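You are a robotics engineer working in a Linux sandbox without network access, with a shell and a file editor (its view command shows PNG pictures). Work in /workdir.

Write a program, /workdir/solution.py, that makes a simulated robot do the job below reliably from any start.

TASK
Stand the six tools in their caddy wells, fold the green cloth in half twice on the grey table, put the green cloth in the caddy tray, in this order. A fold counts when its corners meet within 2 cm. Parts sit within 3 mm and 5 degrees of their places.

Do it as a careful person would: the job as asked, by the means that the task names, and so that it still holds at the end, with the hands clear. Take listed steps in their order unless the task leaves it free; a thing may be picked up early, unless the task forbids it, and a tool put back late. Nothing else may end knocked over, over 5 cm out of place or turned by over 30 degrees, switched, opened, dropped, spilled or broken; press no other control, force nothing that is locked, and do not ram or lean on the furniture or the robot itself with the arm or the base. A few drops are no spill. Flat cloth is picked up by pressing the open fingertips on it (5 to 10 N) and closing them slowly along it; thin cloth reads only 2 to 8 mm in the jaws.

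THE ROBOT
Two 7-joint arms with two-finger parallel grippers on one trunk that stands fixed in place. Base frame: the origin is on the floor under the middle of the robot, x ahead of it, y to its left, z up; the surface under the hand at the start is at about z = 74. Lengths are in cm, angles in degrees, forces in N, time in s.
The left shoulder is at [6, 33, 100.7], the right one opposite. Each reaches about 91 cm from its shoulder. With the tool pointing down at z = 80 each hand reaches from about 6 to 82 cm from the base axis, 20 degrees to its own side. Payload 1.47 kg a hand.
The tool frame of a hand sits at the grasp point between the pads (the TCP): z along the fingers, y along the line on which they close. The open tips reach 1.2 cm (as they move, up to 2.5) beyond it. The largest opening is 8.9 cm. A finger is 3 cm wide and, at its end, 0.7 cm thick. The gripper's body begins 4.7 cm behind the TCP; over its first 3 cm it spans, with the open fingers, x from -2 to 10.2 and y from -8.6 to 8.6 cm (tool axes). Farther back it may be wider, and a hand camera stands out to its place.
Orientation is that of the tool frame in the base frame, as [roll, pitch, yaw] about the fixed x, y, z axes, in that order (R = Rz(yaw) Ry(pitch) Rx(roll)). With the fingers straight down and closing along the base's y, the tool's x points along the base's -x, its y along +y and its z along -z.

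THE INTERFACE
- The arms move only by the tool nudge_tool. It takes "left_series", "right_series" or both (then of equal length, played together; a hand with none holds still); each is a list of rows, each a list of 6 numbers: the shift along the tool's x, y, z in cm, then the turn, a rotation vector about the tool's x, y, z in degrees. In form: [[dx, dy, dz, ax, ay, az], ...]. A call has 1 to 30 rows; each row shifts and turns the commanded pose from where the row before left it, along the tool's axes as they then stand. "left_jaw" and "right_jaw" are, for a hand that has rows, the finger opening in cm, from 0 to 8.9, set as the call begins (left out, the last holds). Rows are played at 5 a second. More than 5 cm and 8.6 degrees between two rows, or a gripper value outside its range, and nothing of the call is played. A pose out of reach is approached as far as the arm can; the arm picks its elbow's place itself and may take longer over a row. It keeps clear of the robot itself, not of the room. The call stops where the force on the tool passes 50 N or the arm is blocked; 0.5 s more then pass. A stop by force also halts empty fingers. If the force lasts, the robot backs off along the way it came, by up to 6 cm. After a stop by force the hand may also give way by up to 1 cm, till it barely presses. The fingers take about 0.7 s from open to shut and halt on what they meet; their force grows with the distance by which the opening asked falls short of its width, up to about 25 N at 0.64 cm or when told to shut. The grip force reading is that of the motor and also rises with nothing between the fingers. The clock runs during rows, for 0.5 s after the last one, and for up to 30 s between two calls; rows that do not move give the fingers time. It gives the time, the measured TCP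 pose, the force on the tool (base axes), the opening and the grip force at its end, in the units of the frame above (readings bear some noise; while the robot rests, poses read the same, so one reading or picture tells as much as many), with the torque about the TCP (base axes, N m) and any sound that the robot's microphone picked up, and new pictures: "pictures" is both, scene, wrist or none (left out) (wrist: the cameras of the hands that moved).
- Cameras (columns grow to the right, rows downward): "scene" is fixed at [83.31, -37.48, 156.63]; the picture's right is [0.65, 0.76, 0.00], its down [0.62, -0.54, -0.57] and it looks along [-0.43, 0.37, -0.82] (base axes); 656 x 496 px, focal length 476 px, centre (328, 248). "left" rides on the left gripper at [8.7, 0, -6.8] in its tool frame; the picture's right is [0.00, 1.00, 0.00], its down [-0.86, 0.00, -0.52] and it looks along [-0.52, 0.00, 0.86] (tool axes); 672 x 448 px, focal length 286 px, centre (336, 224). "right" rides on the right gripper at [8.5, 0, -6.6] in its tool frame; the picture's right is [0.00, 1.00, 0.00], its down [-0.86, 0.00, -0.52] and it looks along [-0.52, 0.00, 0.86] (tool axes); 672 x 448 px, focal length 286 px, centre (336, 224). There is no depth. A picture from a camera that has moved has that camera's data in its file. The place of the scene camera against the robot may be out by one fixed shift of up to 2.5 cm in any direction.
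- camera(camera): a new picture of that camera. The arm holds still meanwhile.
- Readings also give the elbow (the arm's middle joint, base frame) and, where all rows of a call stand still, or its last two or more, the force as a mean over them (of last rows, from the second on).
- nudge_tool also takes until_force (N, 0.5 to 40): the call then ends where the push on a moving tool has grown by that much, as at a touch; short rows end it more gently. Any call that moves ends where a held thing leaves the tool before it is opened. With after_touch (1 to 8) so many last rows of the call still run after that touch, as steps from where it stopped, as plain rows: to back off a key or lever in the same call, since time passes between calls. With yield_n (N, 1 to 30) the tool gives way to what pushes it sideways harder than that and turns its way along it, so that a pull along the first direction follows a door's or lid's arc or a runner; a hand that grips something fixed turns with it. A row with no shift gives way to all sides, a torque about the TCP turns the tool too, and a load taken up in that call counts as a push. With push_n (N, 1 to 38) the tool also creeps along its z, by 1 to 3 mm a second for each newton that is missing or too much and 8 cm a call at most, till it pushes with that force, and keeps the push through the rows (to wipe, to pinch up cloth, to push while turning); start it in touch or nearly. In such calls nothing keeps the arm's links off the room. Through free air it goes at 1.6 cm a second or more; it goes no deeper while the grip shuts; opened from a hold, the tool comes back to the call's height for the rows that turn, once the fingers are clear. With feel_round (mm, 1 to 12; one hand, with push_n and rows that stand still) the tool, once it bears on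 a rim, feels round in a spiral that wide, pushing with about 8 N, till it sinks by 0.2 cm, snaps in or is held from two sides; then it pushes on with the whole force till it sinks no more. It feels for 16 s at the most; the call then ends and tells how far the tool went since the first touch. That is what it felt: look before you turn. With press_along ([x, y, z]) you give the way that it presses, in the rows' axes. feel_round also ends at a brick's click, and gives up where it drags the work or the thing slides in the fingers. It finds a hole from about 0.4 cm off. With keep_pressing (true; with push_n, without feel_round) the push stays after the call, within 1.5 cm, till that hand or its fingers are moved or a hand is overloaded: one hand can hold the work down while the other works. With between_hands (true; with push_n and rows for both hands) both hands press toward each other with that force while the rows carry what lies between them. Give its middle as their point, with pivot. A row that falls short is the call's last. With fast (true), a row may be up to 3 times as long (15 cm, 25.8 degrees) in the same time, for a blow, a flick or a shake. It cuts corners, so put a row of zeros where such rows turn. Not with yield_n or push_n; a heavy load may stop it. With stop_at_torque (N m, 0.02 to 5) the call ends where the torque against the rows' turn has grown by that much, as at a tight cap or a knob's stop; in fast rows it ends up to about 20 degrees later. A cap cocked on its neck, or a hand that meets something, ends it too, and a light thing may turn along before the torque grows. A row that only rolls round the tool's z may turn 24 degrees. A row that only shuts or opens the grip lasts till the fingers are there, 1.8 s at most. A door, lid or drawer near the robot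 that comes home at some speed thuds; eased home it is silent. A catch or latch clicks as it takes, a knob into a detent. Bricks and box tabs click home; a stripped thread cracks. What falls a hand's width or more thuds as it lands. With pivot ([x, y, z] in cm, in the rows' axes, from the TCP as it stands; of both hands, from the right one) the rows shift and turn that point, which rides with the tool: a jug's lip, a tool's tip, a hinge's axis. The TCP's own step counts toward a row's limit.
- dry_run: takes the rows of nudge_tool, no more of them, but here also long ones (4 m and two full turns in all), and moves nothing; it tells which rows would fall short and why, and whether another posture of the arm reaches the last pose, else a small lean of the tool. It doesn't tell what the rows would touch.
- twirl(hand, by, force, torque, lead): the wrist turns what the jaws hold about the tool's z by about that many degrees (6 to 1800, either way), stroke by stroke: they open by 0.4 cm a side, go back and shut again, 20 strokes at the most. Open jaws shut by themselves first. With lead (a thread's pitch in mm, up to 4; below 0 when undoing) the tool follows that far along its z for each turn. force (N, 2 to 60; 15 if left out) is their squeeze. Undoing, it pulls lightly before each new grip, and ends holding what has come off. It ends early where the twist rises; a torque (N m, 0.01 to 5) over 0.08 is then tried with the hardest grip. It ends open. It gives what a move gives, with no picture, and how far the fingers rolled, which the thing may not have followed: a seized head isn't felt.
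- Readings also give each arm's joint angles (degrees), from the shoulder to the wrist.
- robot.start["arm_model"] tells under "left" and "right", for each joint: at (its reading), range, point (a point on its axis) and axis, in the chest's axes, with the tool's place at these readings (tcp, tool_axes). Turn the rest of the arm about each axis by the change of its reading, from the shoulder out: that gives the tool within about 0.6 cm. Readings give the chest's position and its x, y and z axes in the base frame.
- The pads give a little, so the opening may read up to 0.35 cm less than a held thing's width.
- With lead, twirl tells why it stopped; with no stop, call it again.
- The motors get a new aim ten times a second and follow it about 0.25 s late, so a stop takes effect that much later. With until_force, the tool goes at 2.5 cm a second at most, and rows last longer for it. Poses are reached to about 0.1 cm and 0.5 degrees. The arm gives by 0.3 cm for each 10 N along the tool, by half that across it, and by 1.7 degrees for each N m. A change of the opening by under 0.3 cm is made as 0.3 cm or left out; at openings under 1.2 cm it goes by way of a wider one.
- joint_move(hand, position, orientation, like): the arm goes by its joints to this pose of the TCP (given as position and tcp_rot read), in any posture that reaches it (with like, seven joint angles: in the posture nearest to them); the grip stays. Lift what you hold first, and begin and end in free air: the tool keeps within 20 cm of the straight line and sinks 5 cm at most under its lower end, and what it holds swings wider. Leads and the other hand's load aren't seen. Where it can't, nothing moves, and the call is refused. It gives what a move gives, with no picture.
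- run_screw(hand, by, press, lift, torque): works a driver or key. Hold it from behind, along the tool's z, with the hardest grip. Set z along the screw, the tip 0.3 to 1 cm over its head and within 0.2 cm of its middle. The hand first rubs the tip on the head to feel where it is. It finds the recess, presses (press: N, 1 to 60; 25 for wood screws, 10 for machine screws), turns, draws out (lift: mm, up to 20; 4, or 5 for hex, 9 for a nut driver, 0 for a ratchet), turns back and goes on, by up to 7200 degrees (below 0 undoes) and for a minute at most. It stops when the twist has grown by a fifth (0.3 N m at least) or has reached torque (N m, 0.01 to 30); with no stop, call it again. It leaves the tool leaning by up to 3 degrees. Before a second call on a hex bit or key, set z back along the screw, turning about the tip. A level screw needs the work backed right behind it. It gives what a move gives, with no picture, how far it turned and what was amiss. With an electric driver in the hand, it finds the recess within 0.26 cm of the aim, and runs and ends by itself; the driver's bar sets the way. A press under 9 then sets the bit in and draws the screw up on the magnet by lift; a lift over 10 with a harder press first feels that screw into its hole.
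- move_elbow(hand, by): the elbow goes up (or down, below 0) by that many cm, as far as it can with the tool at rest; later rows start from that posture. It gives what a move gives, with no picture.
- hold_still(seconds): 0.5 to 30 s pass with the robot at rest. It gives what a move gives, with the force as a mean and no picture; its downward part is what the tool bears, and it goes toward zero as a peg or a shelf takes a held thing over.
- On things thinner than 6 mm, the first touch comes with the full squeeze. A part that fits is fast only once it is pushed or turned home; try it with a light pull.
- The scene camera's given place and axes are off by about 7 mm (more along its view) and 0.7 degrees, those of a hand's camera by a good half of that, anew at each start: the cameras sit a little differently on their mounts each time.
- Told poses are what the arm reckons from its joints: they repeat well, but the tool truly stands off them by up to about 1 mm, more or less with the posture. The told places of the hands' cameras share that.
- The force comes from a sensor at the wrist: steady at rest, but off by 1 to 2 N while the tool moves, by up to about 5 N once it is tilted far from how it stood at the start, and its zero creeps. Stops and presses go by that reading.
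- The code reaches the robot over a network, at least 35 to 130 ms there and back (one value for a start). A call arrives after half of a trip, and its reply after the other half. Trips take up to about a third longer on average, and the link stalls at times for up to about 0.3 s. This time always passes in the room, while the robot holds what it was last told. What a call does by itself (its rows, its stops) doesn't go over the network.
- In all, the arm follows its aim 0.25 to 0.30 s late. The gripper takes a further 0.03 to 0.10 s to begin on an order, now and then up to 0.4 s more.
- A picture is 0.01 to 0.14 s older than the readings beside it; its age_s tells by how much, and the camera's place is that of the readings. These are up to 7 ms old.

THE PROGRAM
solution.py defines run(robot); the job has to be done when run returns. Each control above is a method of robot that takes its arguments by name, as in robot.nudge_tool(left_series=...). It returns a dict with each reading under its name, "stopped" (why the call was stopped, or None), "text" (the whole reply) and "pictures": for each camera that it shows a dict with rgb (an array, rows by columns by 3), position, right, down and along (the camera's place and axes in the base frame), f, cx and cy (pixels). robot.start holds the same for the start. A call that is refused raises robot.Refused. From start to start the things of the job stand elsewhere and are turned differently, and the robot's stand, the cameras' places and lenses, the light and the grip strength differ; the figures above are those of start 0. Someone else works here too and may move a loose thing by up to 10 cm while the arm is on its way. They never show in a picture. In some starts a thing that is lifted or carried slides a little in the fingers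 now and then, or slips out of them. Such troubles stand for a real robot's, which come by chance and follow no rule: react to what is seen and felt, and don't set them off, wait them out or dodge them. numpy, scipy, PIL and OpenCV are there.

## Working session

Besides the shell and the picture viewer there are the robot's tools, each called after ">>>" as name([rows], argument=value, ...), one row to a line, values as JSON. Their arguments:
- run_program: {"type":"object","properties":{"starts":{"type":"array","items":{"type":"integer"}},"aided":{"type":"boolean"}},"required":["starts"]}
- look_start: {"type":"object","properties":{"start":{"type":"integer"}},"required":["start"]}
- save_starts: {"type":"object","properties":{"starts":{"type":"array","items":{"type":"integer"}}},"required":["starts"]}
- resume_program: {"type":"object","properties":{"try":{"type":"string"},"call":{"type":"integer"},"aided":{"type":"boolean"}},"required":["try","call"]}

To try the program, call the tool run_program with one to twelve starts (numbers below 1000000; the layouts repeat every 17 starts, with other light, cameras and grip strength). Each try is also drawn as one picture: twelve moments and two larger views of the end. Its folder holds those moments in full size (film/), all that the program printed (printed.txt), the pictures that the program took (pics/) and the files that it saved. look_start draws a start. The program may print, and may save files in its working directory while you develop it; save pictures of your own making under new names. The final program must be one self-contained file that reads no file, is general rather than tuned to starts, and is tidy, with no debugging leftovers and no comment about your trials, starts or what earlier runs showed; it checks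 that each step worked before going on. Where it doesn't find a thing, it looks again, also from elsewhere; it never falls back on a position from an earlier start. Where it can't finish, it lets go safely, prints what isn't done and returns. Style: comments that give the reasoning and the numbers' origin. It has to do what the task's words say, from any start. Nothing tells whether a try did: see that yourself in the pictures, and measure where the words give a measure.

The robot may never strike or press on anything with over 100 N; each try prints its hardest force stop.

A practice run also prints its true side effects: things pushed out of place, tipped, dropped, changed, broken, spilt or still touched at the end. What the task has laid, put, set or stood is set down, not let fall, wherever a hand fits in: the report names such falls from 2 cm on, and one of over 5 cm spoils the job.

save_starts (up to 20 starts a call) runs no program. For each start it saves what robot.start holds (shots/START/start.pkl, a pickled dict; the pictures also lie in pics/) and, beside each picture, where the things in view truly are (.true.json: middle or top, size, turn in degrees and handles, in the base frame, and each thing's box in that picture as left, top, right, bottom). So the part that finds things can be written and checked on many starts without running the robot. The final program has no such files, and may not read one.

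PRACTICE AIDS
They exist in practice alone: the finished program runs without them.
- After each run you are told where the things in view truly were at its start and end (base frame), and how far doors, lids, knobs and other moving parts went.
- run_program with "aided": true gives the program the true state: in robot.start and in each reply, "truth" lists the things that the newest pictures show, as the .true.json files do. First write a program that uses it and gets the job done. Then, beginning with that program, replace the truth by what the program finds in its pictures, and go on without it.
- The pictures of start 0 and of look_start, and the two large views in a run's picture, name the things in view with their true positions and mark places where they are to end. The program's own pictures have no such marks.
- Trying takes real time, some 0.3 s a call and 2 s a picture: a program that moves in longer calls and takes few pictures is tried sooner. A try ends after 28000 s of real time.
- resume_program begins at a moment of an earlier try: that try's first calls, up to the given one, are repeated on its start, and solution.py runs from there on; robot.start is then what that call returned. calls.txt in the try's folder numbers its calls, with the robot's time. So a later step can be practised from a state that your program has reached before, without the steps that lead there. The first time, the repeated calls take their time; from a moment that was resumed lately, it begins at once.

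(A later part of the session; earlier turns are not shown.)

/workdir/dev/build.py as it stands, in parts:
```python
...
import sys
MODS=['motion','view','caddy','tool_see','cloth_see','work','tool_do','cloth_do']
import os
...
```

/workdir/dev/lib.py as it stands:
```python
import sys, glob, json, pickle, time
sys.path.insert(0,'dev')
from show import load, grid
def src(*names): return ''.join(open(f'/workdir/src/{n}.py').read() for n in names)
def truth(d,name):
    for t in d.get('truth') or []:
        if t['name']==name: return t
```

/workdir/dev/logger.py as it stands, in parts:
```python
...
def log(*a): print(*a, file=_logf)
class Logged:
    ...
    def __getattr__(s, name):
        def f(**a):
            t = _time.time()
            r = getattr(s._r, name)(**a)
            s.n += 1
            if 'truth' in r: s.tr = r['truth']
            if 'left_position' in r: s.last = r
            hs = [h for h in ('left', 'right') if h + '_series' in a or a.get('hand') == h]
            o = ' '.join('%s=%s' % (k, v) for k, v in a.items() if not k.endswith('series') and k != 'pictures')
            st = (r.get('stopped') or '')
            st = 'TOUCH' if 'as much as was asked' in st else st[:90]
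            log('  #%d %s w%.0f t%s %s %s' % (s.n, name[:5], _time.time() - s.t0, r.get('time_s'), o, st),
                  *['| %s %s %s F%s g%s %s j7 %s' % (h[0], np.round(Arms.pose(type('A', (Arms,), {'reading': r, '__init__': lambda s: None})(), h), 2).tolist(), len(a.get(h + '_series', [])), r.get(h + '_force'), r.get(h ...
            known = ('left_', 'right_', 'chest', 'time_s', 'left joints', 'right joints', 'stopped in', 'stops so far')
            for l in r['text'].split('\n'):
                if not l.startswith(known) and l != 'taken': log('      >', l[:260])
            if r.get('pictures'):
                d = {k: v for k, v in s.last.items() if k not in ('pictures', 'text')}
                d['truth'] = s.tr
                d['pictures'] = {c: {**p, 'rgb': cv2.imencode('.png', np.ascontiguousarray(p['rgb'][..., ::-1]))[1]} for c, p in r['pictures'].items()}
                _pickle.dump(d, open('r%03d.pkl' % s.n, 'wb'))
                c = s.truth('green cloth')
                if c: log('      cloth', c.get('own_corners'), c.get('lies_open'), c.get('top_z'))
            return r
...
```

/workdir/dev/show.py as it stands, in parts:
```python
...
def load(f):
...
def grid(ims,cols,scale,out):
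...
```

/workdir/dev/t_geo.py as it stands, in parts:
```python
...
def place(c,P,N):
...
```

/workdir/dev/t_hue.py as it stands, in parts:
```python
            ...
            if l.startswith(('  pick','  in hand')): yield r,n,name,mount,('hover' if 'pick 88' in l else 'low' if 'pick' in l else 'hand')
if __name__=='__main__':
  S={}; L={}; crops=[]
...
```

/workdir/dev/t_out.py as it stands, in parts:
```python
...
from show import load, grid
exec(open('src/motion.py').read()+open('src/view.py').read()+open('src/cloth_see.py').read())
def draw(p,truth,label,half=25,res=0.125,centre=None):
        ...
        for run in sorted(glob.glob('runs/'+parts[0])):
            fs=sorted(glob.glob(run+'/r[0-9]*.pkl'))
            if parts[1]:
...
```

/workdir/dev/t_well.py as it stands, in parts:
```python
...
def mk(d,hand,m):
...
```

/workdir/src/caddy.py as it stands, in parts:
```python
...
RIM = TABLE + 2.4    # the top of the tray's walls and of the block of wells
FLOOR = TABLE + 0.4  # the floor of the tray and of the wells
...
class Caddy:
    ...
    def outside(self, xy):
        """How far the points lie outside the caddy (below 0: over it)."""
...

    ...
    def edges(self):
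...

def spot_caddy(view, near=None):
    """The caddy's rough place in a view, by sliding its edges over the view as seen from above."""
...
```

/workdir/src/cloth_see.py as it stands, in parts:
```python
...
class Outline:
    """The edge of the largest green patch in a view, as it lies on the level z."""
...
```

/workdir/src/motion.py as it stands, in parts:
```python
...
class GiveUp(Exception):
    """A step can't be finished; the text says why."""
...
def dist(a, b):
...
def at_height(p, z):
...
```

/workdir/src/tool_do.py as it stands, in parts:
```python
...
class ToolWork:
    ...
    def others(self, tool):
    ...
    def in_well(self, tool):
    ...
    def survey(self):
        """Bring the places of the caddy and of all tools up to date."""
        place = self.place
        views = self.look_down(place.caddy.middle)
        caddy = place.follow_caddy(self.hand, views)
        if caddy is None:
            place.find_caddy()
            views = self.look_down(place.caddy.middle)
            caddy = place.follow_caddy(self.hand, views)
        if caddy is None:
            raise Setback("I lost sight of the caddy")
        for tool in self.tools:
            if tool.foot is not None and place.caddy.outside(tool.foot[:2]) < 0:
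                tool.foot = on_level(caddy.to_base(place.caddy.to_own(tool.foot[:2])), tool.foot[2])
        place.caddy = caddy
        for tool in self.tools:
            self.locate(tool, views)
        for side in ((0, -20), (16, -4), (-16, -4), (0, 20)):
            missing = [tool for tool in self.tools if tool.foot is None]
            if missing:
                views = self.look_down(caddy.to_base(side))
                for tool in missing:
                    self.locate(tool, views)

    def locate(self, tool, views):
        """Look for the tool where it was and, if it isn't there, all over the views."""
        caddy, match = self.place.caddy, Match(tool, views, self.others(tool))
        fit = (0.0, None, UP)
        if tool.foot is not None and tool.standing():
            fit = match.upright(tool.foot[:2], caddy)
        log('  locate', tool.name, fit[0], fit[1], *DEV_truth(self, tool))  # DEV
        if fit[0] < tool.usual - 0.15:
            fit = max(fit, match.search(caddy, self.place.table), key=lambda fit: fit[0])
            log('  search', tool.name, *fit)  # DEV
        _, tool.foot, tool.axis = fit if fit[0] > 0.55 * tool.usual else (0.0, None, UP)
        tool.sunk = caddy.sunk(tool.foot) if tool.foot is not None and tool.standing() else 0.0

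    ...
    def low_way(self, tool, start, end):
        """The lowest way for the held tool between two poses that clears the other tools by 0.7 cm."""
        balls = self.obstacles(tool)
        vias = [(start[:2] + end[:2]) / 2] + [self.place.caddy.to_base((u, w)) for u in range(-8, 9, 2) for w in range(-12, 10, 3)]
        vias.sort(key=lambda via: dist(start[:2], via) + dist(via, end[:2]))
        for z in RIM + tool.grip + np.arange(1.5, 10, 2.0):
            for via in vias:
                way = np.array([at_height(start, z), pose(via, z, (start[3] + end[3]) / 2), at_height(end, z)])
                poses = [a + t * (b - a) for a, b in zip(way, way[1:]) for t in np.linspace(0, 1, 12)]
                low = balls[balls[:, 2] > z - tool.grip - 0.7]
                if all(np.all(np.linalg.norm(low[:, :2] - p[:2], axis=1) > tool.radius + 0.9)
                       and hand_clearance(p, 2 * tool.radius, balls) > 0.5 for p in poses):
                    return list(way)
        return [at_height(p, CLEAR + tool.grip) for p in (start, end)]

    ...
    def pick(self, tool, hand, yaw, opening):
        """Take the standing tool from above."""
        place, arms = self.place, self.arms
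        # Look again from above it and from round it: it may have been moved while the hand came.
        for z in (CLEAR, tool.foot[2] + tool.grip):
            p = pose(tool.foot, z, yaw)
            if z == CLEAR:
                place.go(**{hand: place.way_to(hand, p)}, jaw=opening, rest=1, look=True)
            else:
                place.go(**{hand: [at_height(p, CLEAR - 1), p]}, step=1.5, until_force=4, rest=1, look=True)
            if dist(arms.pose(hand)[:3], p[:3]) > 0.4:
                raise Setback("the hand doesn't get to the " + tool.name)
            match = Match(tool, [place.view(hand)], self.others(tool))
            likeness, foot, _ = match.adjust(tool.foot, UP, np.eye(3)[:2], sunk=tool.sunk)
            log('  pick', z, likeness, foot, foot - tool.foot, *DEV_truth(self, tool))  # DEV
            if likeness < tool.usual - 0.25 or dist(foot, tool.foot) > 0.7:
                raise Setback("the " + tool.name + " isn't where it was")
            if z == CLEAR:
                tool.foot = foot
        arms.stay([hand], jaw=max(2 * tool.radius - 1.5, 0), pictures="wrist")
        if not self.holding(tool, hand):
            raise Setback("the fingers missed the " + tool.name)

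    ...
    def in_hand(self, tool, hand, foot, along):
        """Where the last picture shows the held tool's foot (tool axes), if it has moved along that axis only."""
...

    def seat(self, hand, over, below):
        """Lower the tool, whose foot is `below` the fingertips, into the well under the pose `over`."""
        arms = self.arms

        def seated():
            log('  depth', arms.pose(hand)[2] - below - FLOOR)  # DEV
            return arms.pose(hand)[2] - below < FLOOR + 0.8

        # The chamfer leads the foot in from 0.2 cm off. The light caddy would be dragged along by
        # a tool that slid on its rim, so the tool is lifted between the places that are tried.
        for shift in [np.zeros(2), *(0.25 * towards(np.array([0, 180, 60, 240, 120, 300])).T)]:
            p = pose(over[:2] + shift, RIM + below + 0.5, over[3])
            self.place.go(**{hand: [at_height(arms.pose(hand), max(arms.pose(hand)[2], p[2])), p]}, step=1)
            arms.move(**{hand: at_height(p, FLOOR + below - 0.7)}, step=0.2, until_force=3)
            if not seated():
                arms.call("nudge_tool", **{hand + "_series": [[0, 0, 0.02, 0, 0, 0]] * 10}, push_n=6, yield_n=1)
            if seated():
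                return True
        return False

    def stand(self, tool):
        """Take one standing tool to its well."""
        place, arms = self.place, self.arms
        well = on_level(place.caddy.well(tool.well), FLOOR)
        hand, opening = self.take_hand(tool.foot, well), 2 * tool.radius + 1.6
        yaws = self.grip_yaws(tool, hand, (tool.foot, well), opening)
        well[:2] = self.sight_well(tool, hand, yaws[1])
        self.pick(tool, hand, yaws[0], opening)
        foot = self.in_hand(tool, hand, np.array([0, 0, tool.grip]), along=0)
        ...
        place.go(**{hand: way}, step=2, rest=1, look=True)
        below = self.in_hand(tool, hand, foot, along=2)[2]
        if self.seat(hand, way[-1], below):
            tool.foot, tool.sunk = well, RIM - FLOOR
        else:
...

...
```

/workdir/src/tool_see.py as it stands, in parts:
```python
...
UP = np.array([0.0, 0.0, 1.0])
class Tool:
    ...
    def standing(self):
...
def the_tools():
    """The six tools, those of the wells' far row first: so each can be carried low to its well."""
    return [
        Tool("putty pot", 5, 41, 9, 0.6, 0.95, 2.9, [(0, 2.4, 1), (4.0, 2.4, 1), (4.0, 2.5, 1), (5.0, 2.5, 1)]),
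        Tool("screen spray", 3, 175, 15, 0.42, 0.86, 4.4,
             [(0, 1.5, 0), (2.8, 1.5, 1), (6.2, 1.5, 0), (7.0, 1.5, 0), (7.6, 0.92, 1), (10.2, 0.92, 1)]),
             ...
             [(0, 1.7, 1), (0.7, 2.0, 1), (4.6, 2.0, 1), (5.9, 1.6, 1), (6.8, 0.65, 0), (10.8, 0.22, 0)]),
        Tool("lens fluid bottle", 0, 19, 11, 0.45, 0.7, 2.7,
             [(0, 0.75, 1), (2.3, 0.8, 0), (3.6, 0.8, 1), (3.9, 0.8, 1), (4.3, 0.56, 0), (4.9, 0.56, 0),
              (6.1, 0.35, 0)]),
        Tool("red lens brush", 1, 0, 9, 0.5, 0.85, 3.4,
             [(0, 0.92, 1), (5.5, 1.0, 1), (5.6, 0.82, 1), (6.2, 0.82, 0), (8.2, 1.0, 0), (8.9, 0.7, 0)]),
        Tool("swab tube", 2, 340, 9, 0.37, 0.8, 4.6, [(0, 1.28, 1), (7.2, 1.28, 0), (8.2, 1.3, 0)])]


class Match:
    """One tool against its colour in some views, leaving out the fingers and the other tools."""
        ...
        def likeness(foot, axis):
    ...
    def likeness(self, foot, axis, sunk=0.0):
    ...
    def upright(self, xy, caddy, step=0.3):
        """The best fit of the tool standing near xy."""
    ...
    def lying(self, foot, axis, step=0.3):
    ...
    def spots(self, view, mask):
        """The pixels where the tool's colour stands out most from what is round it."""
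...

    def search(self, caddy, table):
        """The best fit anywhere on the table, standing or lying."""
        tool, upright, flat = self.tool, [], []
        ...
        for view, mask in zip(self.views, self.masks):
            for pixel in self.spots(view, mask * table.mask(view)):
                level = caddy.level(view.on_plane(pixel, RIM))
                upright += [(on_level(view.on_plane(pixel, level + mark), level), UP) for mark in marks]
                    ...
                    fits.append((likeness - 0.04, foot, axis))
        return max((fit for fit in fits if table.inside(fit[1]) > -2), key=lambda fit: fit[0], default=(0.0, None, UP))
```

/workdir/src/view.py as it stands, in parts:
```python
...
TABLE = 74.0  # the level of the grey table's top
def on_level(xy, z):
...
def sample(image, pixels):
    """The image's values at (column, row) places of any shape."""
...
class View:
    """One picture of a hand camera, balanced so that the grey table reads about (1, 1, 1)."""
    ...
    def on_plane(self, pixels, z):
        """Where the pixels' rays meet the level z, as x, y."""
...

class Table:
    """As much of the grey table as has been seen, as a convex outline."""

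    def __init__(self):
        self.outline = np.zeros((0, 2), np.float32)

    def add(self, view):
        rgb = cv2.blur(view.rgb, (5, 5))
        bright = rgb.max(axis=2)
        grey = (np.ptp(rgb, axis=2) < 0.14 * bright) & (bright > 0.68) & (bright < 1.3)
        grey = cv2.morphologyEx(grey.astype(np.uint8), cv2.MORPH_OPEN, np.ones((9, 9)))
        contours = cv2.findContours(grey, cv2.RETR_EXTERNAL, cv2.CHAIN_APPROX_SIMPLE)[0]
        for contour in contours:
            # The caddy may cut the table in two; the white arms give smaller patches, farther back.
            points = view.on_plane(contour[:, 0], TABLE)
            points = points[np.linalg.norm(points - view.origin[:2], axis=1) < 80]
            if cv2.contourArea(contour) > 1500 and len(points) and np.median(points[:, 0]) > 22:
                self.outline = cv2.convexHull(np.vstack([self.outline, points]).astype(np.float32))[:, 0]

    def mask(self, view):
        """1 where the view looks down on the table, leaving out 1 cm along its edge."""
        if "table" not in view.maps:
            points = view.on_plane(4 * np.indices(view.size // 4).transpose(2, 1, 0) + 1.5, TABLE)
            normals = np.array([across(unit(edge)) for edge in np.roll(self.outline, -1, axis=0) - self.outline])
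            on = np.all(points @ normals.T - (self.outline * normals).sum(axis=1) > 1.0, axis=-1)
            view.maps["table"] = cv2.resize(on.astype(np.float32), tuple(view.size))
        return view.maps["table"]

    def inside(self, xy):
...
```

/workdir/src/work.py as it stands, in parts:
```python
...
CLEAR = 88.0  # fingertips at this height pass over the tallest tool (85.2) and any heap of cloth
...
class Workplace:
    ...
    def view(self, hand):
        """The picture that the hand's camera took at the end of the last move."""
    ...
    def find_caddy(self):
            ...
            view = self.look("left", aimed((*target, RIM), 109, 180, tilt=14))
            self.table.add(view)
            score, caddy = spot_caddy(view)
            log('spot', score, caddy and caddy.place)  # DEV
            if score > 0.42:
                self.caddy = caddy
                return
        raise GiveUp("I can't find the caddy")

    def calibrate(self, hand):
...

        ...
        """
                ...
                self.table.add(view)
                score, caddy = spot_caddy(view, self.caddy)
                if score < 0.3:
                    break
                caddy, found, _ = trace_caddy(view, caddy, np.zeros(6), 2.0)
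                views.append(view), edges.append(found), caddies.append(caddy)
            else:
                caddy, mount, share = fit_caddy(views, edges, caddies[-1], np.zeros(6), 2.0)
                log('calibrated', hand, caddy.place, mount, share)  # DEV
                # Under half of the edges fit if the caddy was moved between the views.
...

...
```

View /workdir/viz/a.png

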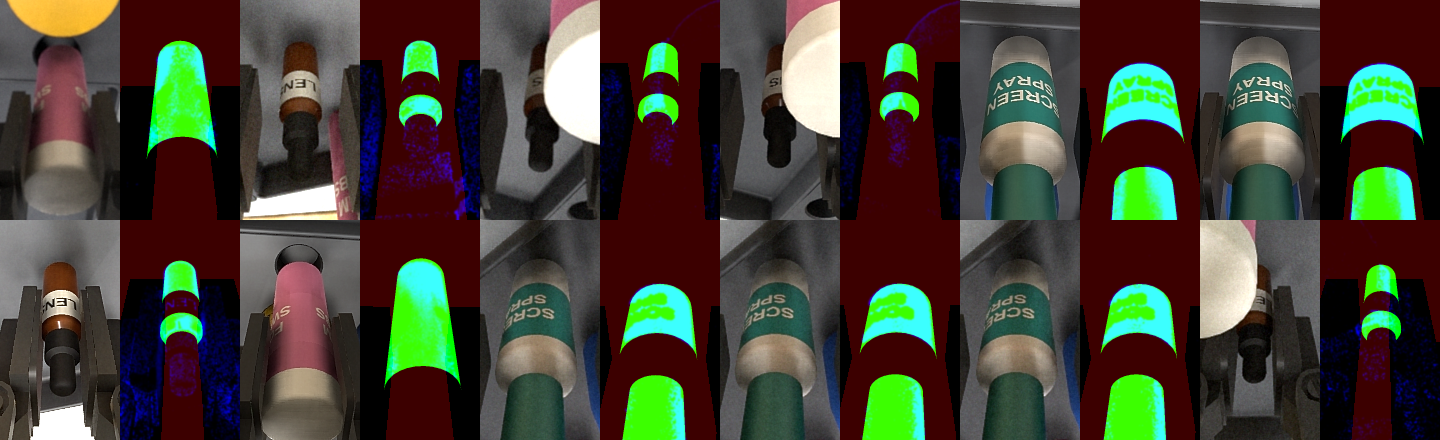

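```bash
cd /workdir; python3 - <<'EOF'
s=open('src/view.py').read()
a=s.index('class Table:')
s=s[:a]+'''class Table:
    """The grey table's near and left edges, which run along the base's axes, from all views so far."""

    def __init__(self):
        self.xs, self.ys = np.arange(10, 60, 0.5), np.arange(-50, 55, 0.5)
        self.cells = np.stack(np.meshgrid(self.xs, self.ys, indexing="ij"), axis=-1)
        self.seen, self.grey = np.zeros((2,) + self.cells.shape[:2])
        self.near = self.left = None

    def add(self, view, caddy):
        pixels = view.pixels(on_level(self.cells, TABLE))
        rgb = sample(cv2.blur(view.rgb, (3, 3)), pixels)
        bright = rgb.max(axis=2)
        # The caddy and the cloth hide the table; the floor and the bench are wood, the robot's base is dark.
        seen = view.inside(pixels) & (sample(view.clear, pixels) > 0.5) & (caddy.outside(self.cells) > 1.5)
        seen &= rgb[..., 1] < 1.15 * rgb[..., ::2].max(axis=2)
        self.seen += seen
        self.grey += seen & (np.ptp(rgb, axis=2) < 0.17 * bright) & (bright > 0.6)
        # Each edge is where it parts the grey cells from the others best.
        surplus = np.sign(2 * self.grey - self.seen)
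        self.left = self.ys[np.argmax(np.cumsum(surplus[self.xs > 28].sum(axis=0)))]
        self.near = self.xs[np.argmin(np.cumsum(surplus[:, self.ys < self.left].sum(axis=1)))] + 0.5

    def inside(self, xy):
        """How far the points lie inside these two edges."""
        xy = np.asarray(xy, float)
        return np.minimum(xy[..., 0] - self.near, self.left - xy[..., 1])
'''
open('src/view.py','w').write(s)

s=open('src/tool_see.py').read()
s=s.replace('41, 9, 0.6, 0.95','41, 9, 0.7, 0.95').replace('175, 15, 0.42, 0.86','165, 24, 0.45, 0.86').replace('19, 11, 0.45, 0.7','21, 11, 0.55, 0.7').replace('1, 0, 9, 0.5, 0.85','1, 2, 7, 0.56, 0.85').replace('340, 9, 0.37, 0.8','344, 11, 0.38, 0.8')
s=s.replace('''    def search(self, caddy, table):
        """The best fit anywhere on the table, standing or lying."""''','''    def search(self, caddy, table, reach):
        """The best fit on the table within `reach` of the caddy, standing or lying."""''')
s=s.replace('''            for pixel in self.spots(view, mask * table.mask(view)):
''','''            places = view.on_plane(4 * np.indices(view.size // 4).transpose(2, 1, 0) + 1.5, TABLE)
            region = np.float32((table.inside(places) > 1) & (caddy.outside(places) < reach))
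            for pixel in self.spots(view, mask * cv2.resize(region, tuple(view.size))):
''').replace("if table.inside(fit[1]) > -2)","if table.inside(fit[1]) > 0)")
open('src/tool_see.py','w').write(s)

s=open('src/work.py').read()
s=s.replace('''            self.table.add(view)
            score, caddy = spot_caddy(view)
''','''            score, caddy = spot_caddy(view)
''').replace('''                self.caddy = caddy
                return
        raise GiveUp("I can't find''','''                self.caddy = caddy
                self.table.add(view, caddy)
                return
        raise GiveUp("I can't find''').replace('''                self.table.add(view)
                score, caddy = spot_caddy(view, self.caddy)
                if score < 0.3:
                    break
''','''                score, caddy = spot_caddy(view, self.caddy)
                if score < 0.3:
                    break
                self.table.add(view, caddy)
''').replace("caddy.place, mount, share)  # DEV","caddy.place, mount, share, self.table.near, self.table.left)  # DEV")
open('src/work.py','w').write(s)

s=open('src/tool_do.py').read()
s=s.replace('''            self.locate(tool, views)
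        for side''','''            self.locate(tool, views, 12)
        for side''').replace('''                    self.locate(tool, views)
''','''                    self.locate(tool, views, 30)
''').replace("def locate(self, tool, views):","def locate(self, tool, views, reach):").replace("match.search(caddy, self.place.table)","match.search(caddy, self.place.table, reach)")
s=s.replace("fit if fit[0] > 0.55 * tool.usual else","fit if fit[0] > 0.7 * tool.usual else")
s=s.replace("if likeness < tool.usual - 0.25 or dist","if likeness < tool.usual * (0.75 if z == CLEAR else 0.5) or dist")
s=s.replace("at_height(p, FLOOR + below - 0.7)}, step=0.2","at_height(p, FLOOR + tool.grip - 0.7)}, step=0.2").replace("def seat(self, hand, over, below)","def seat(self, tool, hand, over, below)").replace("self.seat(hand, way[-1], below)","self.seat(tool, hand, way[-1], below)")
s=s.replace("below = self.in_hand(tool, hand, foot, along=2)[2]","below = np.clip(self.in_hand(tool, hand, foot, along=2)[2], tool.grip, tool.grip + 1.5)")
s=s.replace('''        for z in RIM + tool.grip + np.arange(1.5, 10, 2.0):''','''        all_known = len(self.others(tool)) == len(self.tools) - 1
        for z in RIM + tool.grip + np.arange(1.5, 10 * all_known, 2.0):''')
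open('src/tool_do.py','w').write(s)
EOF
cat > dev/t_survey.py <<'EOF'
from t_well import *
nums=lambda s:np.array([float(x) for x in re.findall(r'-?\d+\.?\d*',s)])
R={}
for r in sorted(glob.glob('runs/011_*')):
    mount={'left':np.zeros(6),'right':np.zeros(6)}; ns=[]; tab=Table(); prev=''; first=True
    for l in open(r+'/log.txt'):
        if l.startswith('calibrated'): mount[l.split()[1]]=nums(l.split('[')[2].split(']')[0])
        if l.startswith('  #'): ns.append(int(l.split()[0][1:]))
        if l.startswith('follow'): cad=Caddy(nums(l.split('[')[1].split(']')[0]))
        if l.startswith('  locate putty'):
            if first:
                for n in range(2,13):
                    if glob.glob(f'{r}/r{n:03d}.pkl'): d=load(f'{r}/r{n:03d}.pkl'); h=list(d['pictures'])[0]; tab.add(mk(d,h,np.zeros(6))[0],cad)
                t=truth(load(f'{r}/r002.pkl'),'grey table')['top']; print(r[9:],'table',tab.near-t[0]+39.5,round(tab.left-t[1]-65.8,1))
            ds=[load(f'{r}/r{n:03d}.pkl') for n in ns[-2:]]; h=list(ds[0]['pictures'])[0]; views=[mk(d,h,mount[h])[0] for d in ds]
            tools=the_tools()
            for tool in tools:
                tt=truth(ds[0],tool.name) or truth(ds[1],tool.name); m=Match(tool,views,[t for t in tools if t.foot is not None])
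                sunk=cad.sunk(tt['centre'])
                s,f,ax=m.upright(tt['centre'][:2],cad) if sunk else m.search(cad,tab,12)
                R.setdefault((tool.name,sunk>0),[]).append(s)
                if f is None or dist(f[:2],tt['centre'][:2])>0.5 or ax[2]<1: print('  ',ns[-1],tool.name,round(s,2),f,ax,tt['centre'],tt['tilt'])
                tool.foot,tool.axis,tool.sunk=f,ax,sunk
            first=False
for k in sorted(R): print(k,np.percentile(R[k],[0,10,50]))
EOF
time python3 dev/t_survey.py; python3 dev/t_hue.py | awk '{print $1,$3,$4,$0}' | sed 's/ min \[.* \([0-9.]*\) *\] max.*/ \1/' | awk '{printf "%s %s %s; ",$1,$2,$NF}'
```

```text
start10 table -0.5 0.4
start11 table -0.5 0.4
start12 table 0.0 -0.1
   80 putty pot 0.8 [44.55 18.4  74.4 ] [0. 0. 1.] [44.6, 17.8, 76.9] 0
start13 table -0.5 1.4
start14 table -0.5 0.4
start15 table 0.0 0.4
start16 table -0.5 0.4
start2 table 0.0 0.4
start4 table 0.0 -0.1
   60 lens fluid bottle 0.65 [44.45 -3.06 75.22] [ 0.14 -0.91  0.39] [45.1, -6.0, 76.1] 71
   71 lens fluid bottle 0.66 [44.37 -3.07 75.23] [ 0.14 -0.91  0.39] [45.1, -6.0, 76.1] 71
start6 table 0.0 0.4
start7 table 0.0 -0.1
start9 table 0.0 0.4
('air blower', False) [0.93 0.94 0.94]
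('air blower', True) [0.84 0.85 0.93]
('lens fluid bottle', False) [0.6  0.65 0.69]
('lens fluid bottle', True) [0.58 0.6  0.63]
('putty pot', False) [0.9  0.94 0.95]
('putty pot', True) [0.65 0.83 0.95]
('red lens brush', False) [0.77 0.83 0.85]
('red lens brush', True) [0.79 0.83 0.86]
('screen spray', False) [0.8  0.82 0.84]
('screen spray', True) [0.83 0.84 0.85]
('swab tube', False) [0.84 0.86 0.88]
('swab tube', True) [0.79 0.8  0.89]
air hand 0.93; air hover 0.93; air low 0.92; lens hand 0.55; lens hover 15; lens low 15; putty hand 0.89; putty hover 0.92; putty low 0.87; red hand 0.82; red hover 0.85; red low 0.83; screen hand 0.85; screen hover 0.79; screen low 0.76; swab hand 0.92; swab hover 0.89; swab low 0.91; 
real	0m45.906s
user	0m45.863s
sys	0m0.557s
```

```bash
cd /workdir; python3 - <<'EOF'
s=open('src/tool_do.py').read()
s=s.replace('''        fit = (0.0, None, UP)
        if tool.foot is not None and tool.standing():
''','''        fit = (0.0, None, UP)
        if self.in_well(tool) and match.likeness(tool.foot, UP, tool.sunk) > 0.6 * tool.usual:
            return
        if tool.foot is not None and tool.standing():
''')
open('src/tool_do.py','w').write(s)
EOF
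cat > dev/top.py <<'EOF'
"""top.py cols run:calls[:cams] ... : cloth as seen from above, true corners in red, found corners with doubt"""
from lib import *
exec(src('motion','view','caddy','cloth_see'))
np.set_printoptions(precision=1,suppress=True,linewidth=200)
def top(d,c,label,half=25,px=6.4):
    v=View(d['pictures'][c]); o=Outline(v,TABLE+0.1); t=truth(d,'green cloth')
    mid=(o.points.min(0)+o.points.max(0))/2 if o.area else np.array([45,-35])
    st=np.arange(-half,half,1/px); G=np.stack(np.meshgrid(mid[0]-st,mid[1]-st,indexing='ij'),-1)
    im=np.clip(sample(v.rgb,v.pixels(on_level(G,TABLE+.1)))*170,0,255).astype(np.uint8)[...,::-1].copy()
    to=lambda p:(int((mid[1]-p[1]+half)*px),int((mid[0]-p[0]+half)*px))
    if t:
        for k,p in enumerate(t['own_corners']): cv2.circle(im,to(v.on_plane(v.pixels(p),TABLE+.1)),3,(0,0,255),-1 if p[2]<74.25 else 1); cv2.putText(im,'ABCD'[k],np.add(to(p),(-12,-3)),0,0.4,(0,0,200),1)
    for k in o.corners:
        if k.doubt<3: cv2.putText(im,'%.1f'%k.doubt,np.add(to(k.point),(3,10)),0,0.4,(160,0,0),1)
    cv2.putText(im,label+' a%d'%o.area,(3,13),0,0.45,(0,0,0),1); return im
if __name__=='__main__':
    ims=[]
    for a in sys.argv[2:]:
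        parts=a.split(':')+['','']
        for run in sorted(glob.glob('runs/'+parts[0])):
            if parts[1] in ('','=='):
                sel=[int(l.split()[-1]) for l in open(run+'/log.txt') if l.startswith('== ') and l.split()[-1].isdigit()]
                if not parts[1]: sel=[int(f[-7:-4]) for f in sorted(glob.glob(run+'/r[0-9]*.pkl'))]
            else:
                sel=[n for t in parts[1].split(',') for n in range(int(t.partition('-')[0]),int(t.partition('-')[2] or t)+1)]
            for n in sel:
                if not glob.glob(f'{run}/r{n:03d}.pkl'): continue
                d=load(f'{run}/r{n:03d}.pkl')
                for c in d['pictures']:
                    if c[0] in (parts[2] or 'lr'): ims.append(top(d,c,run[14:]+' #%d%s'%(n,c[0])))
    grid(ims,int(sys.argv[1]),1,'viz/a.png'); print(len(ims))
EOF
python3 dev/top.py 6 '006_*:1:r' '006_*:=='; ls runs/006*/log.txt; tail -qn1 runs/006*/printed.txt
```

```text
50
runs/006_start0/log.txt
runs/006_start1/log.txt
runs/006_start11/log.txt
runs/006_start13/log.txt
runs/006_start2/log.txt
runs/006_start4/log.txt
runs/006_start6/log.txt
runs/006_start9/log.txt
LOST missed right at 60
relaid area 752 open 0.97 top 75.6 sides [28.9 27.9 29.4 30.4] diag [42.  40.4]
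LOST missed left at 60
LOST missed left at 60
LOST missed left at 27
LOST missed right at 60
LOST missed right at 18
relaid area 979 open 0.97 top 75.2 sides [29.1 30.3 30.1 28.7] diag [43.9 39.6]
```

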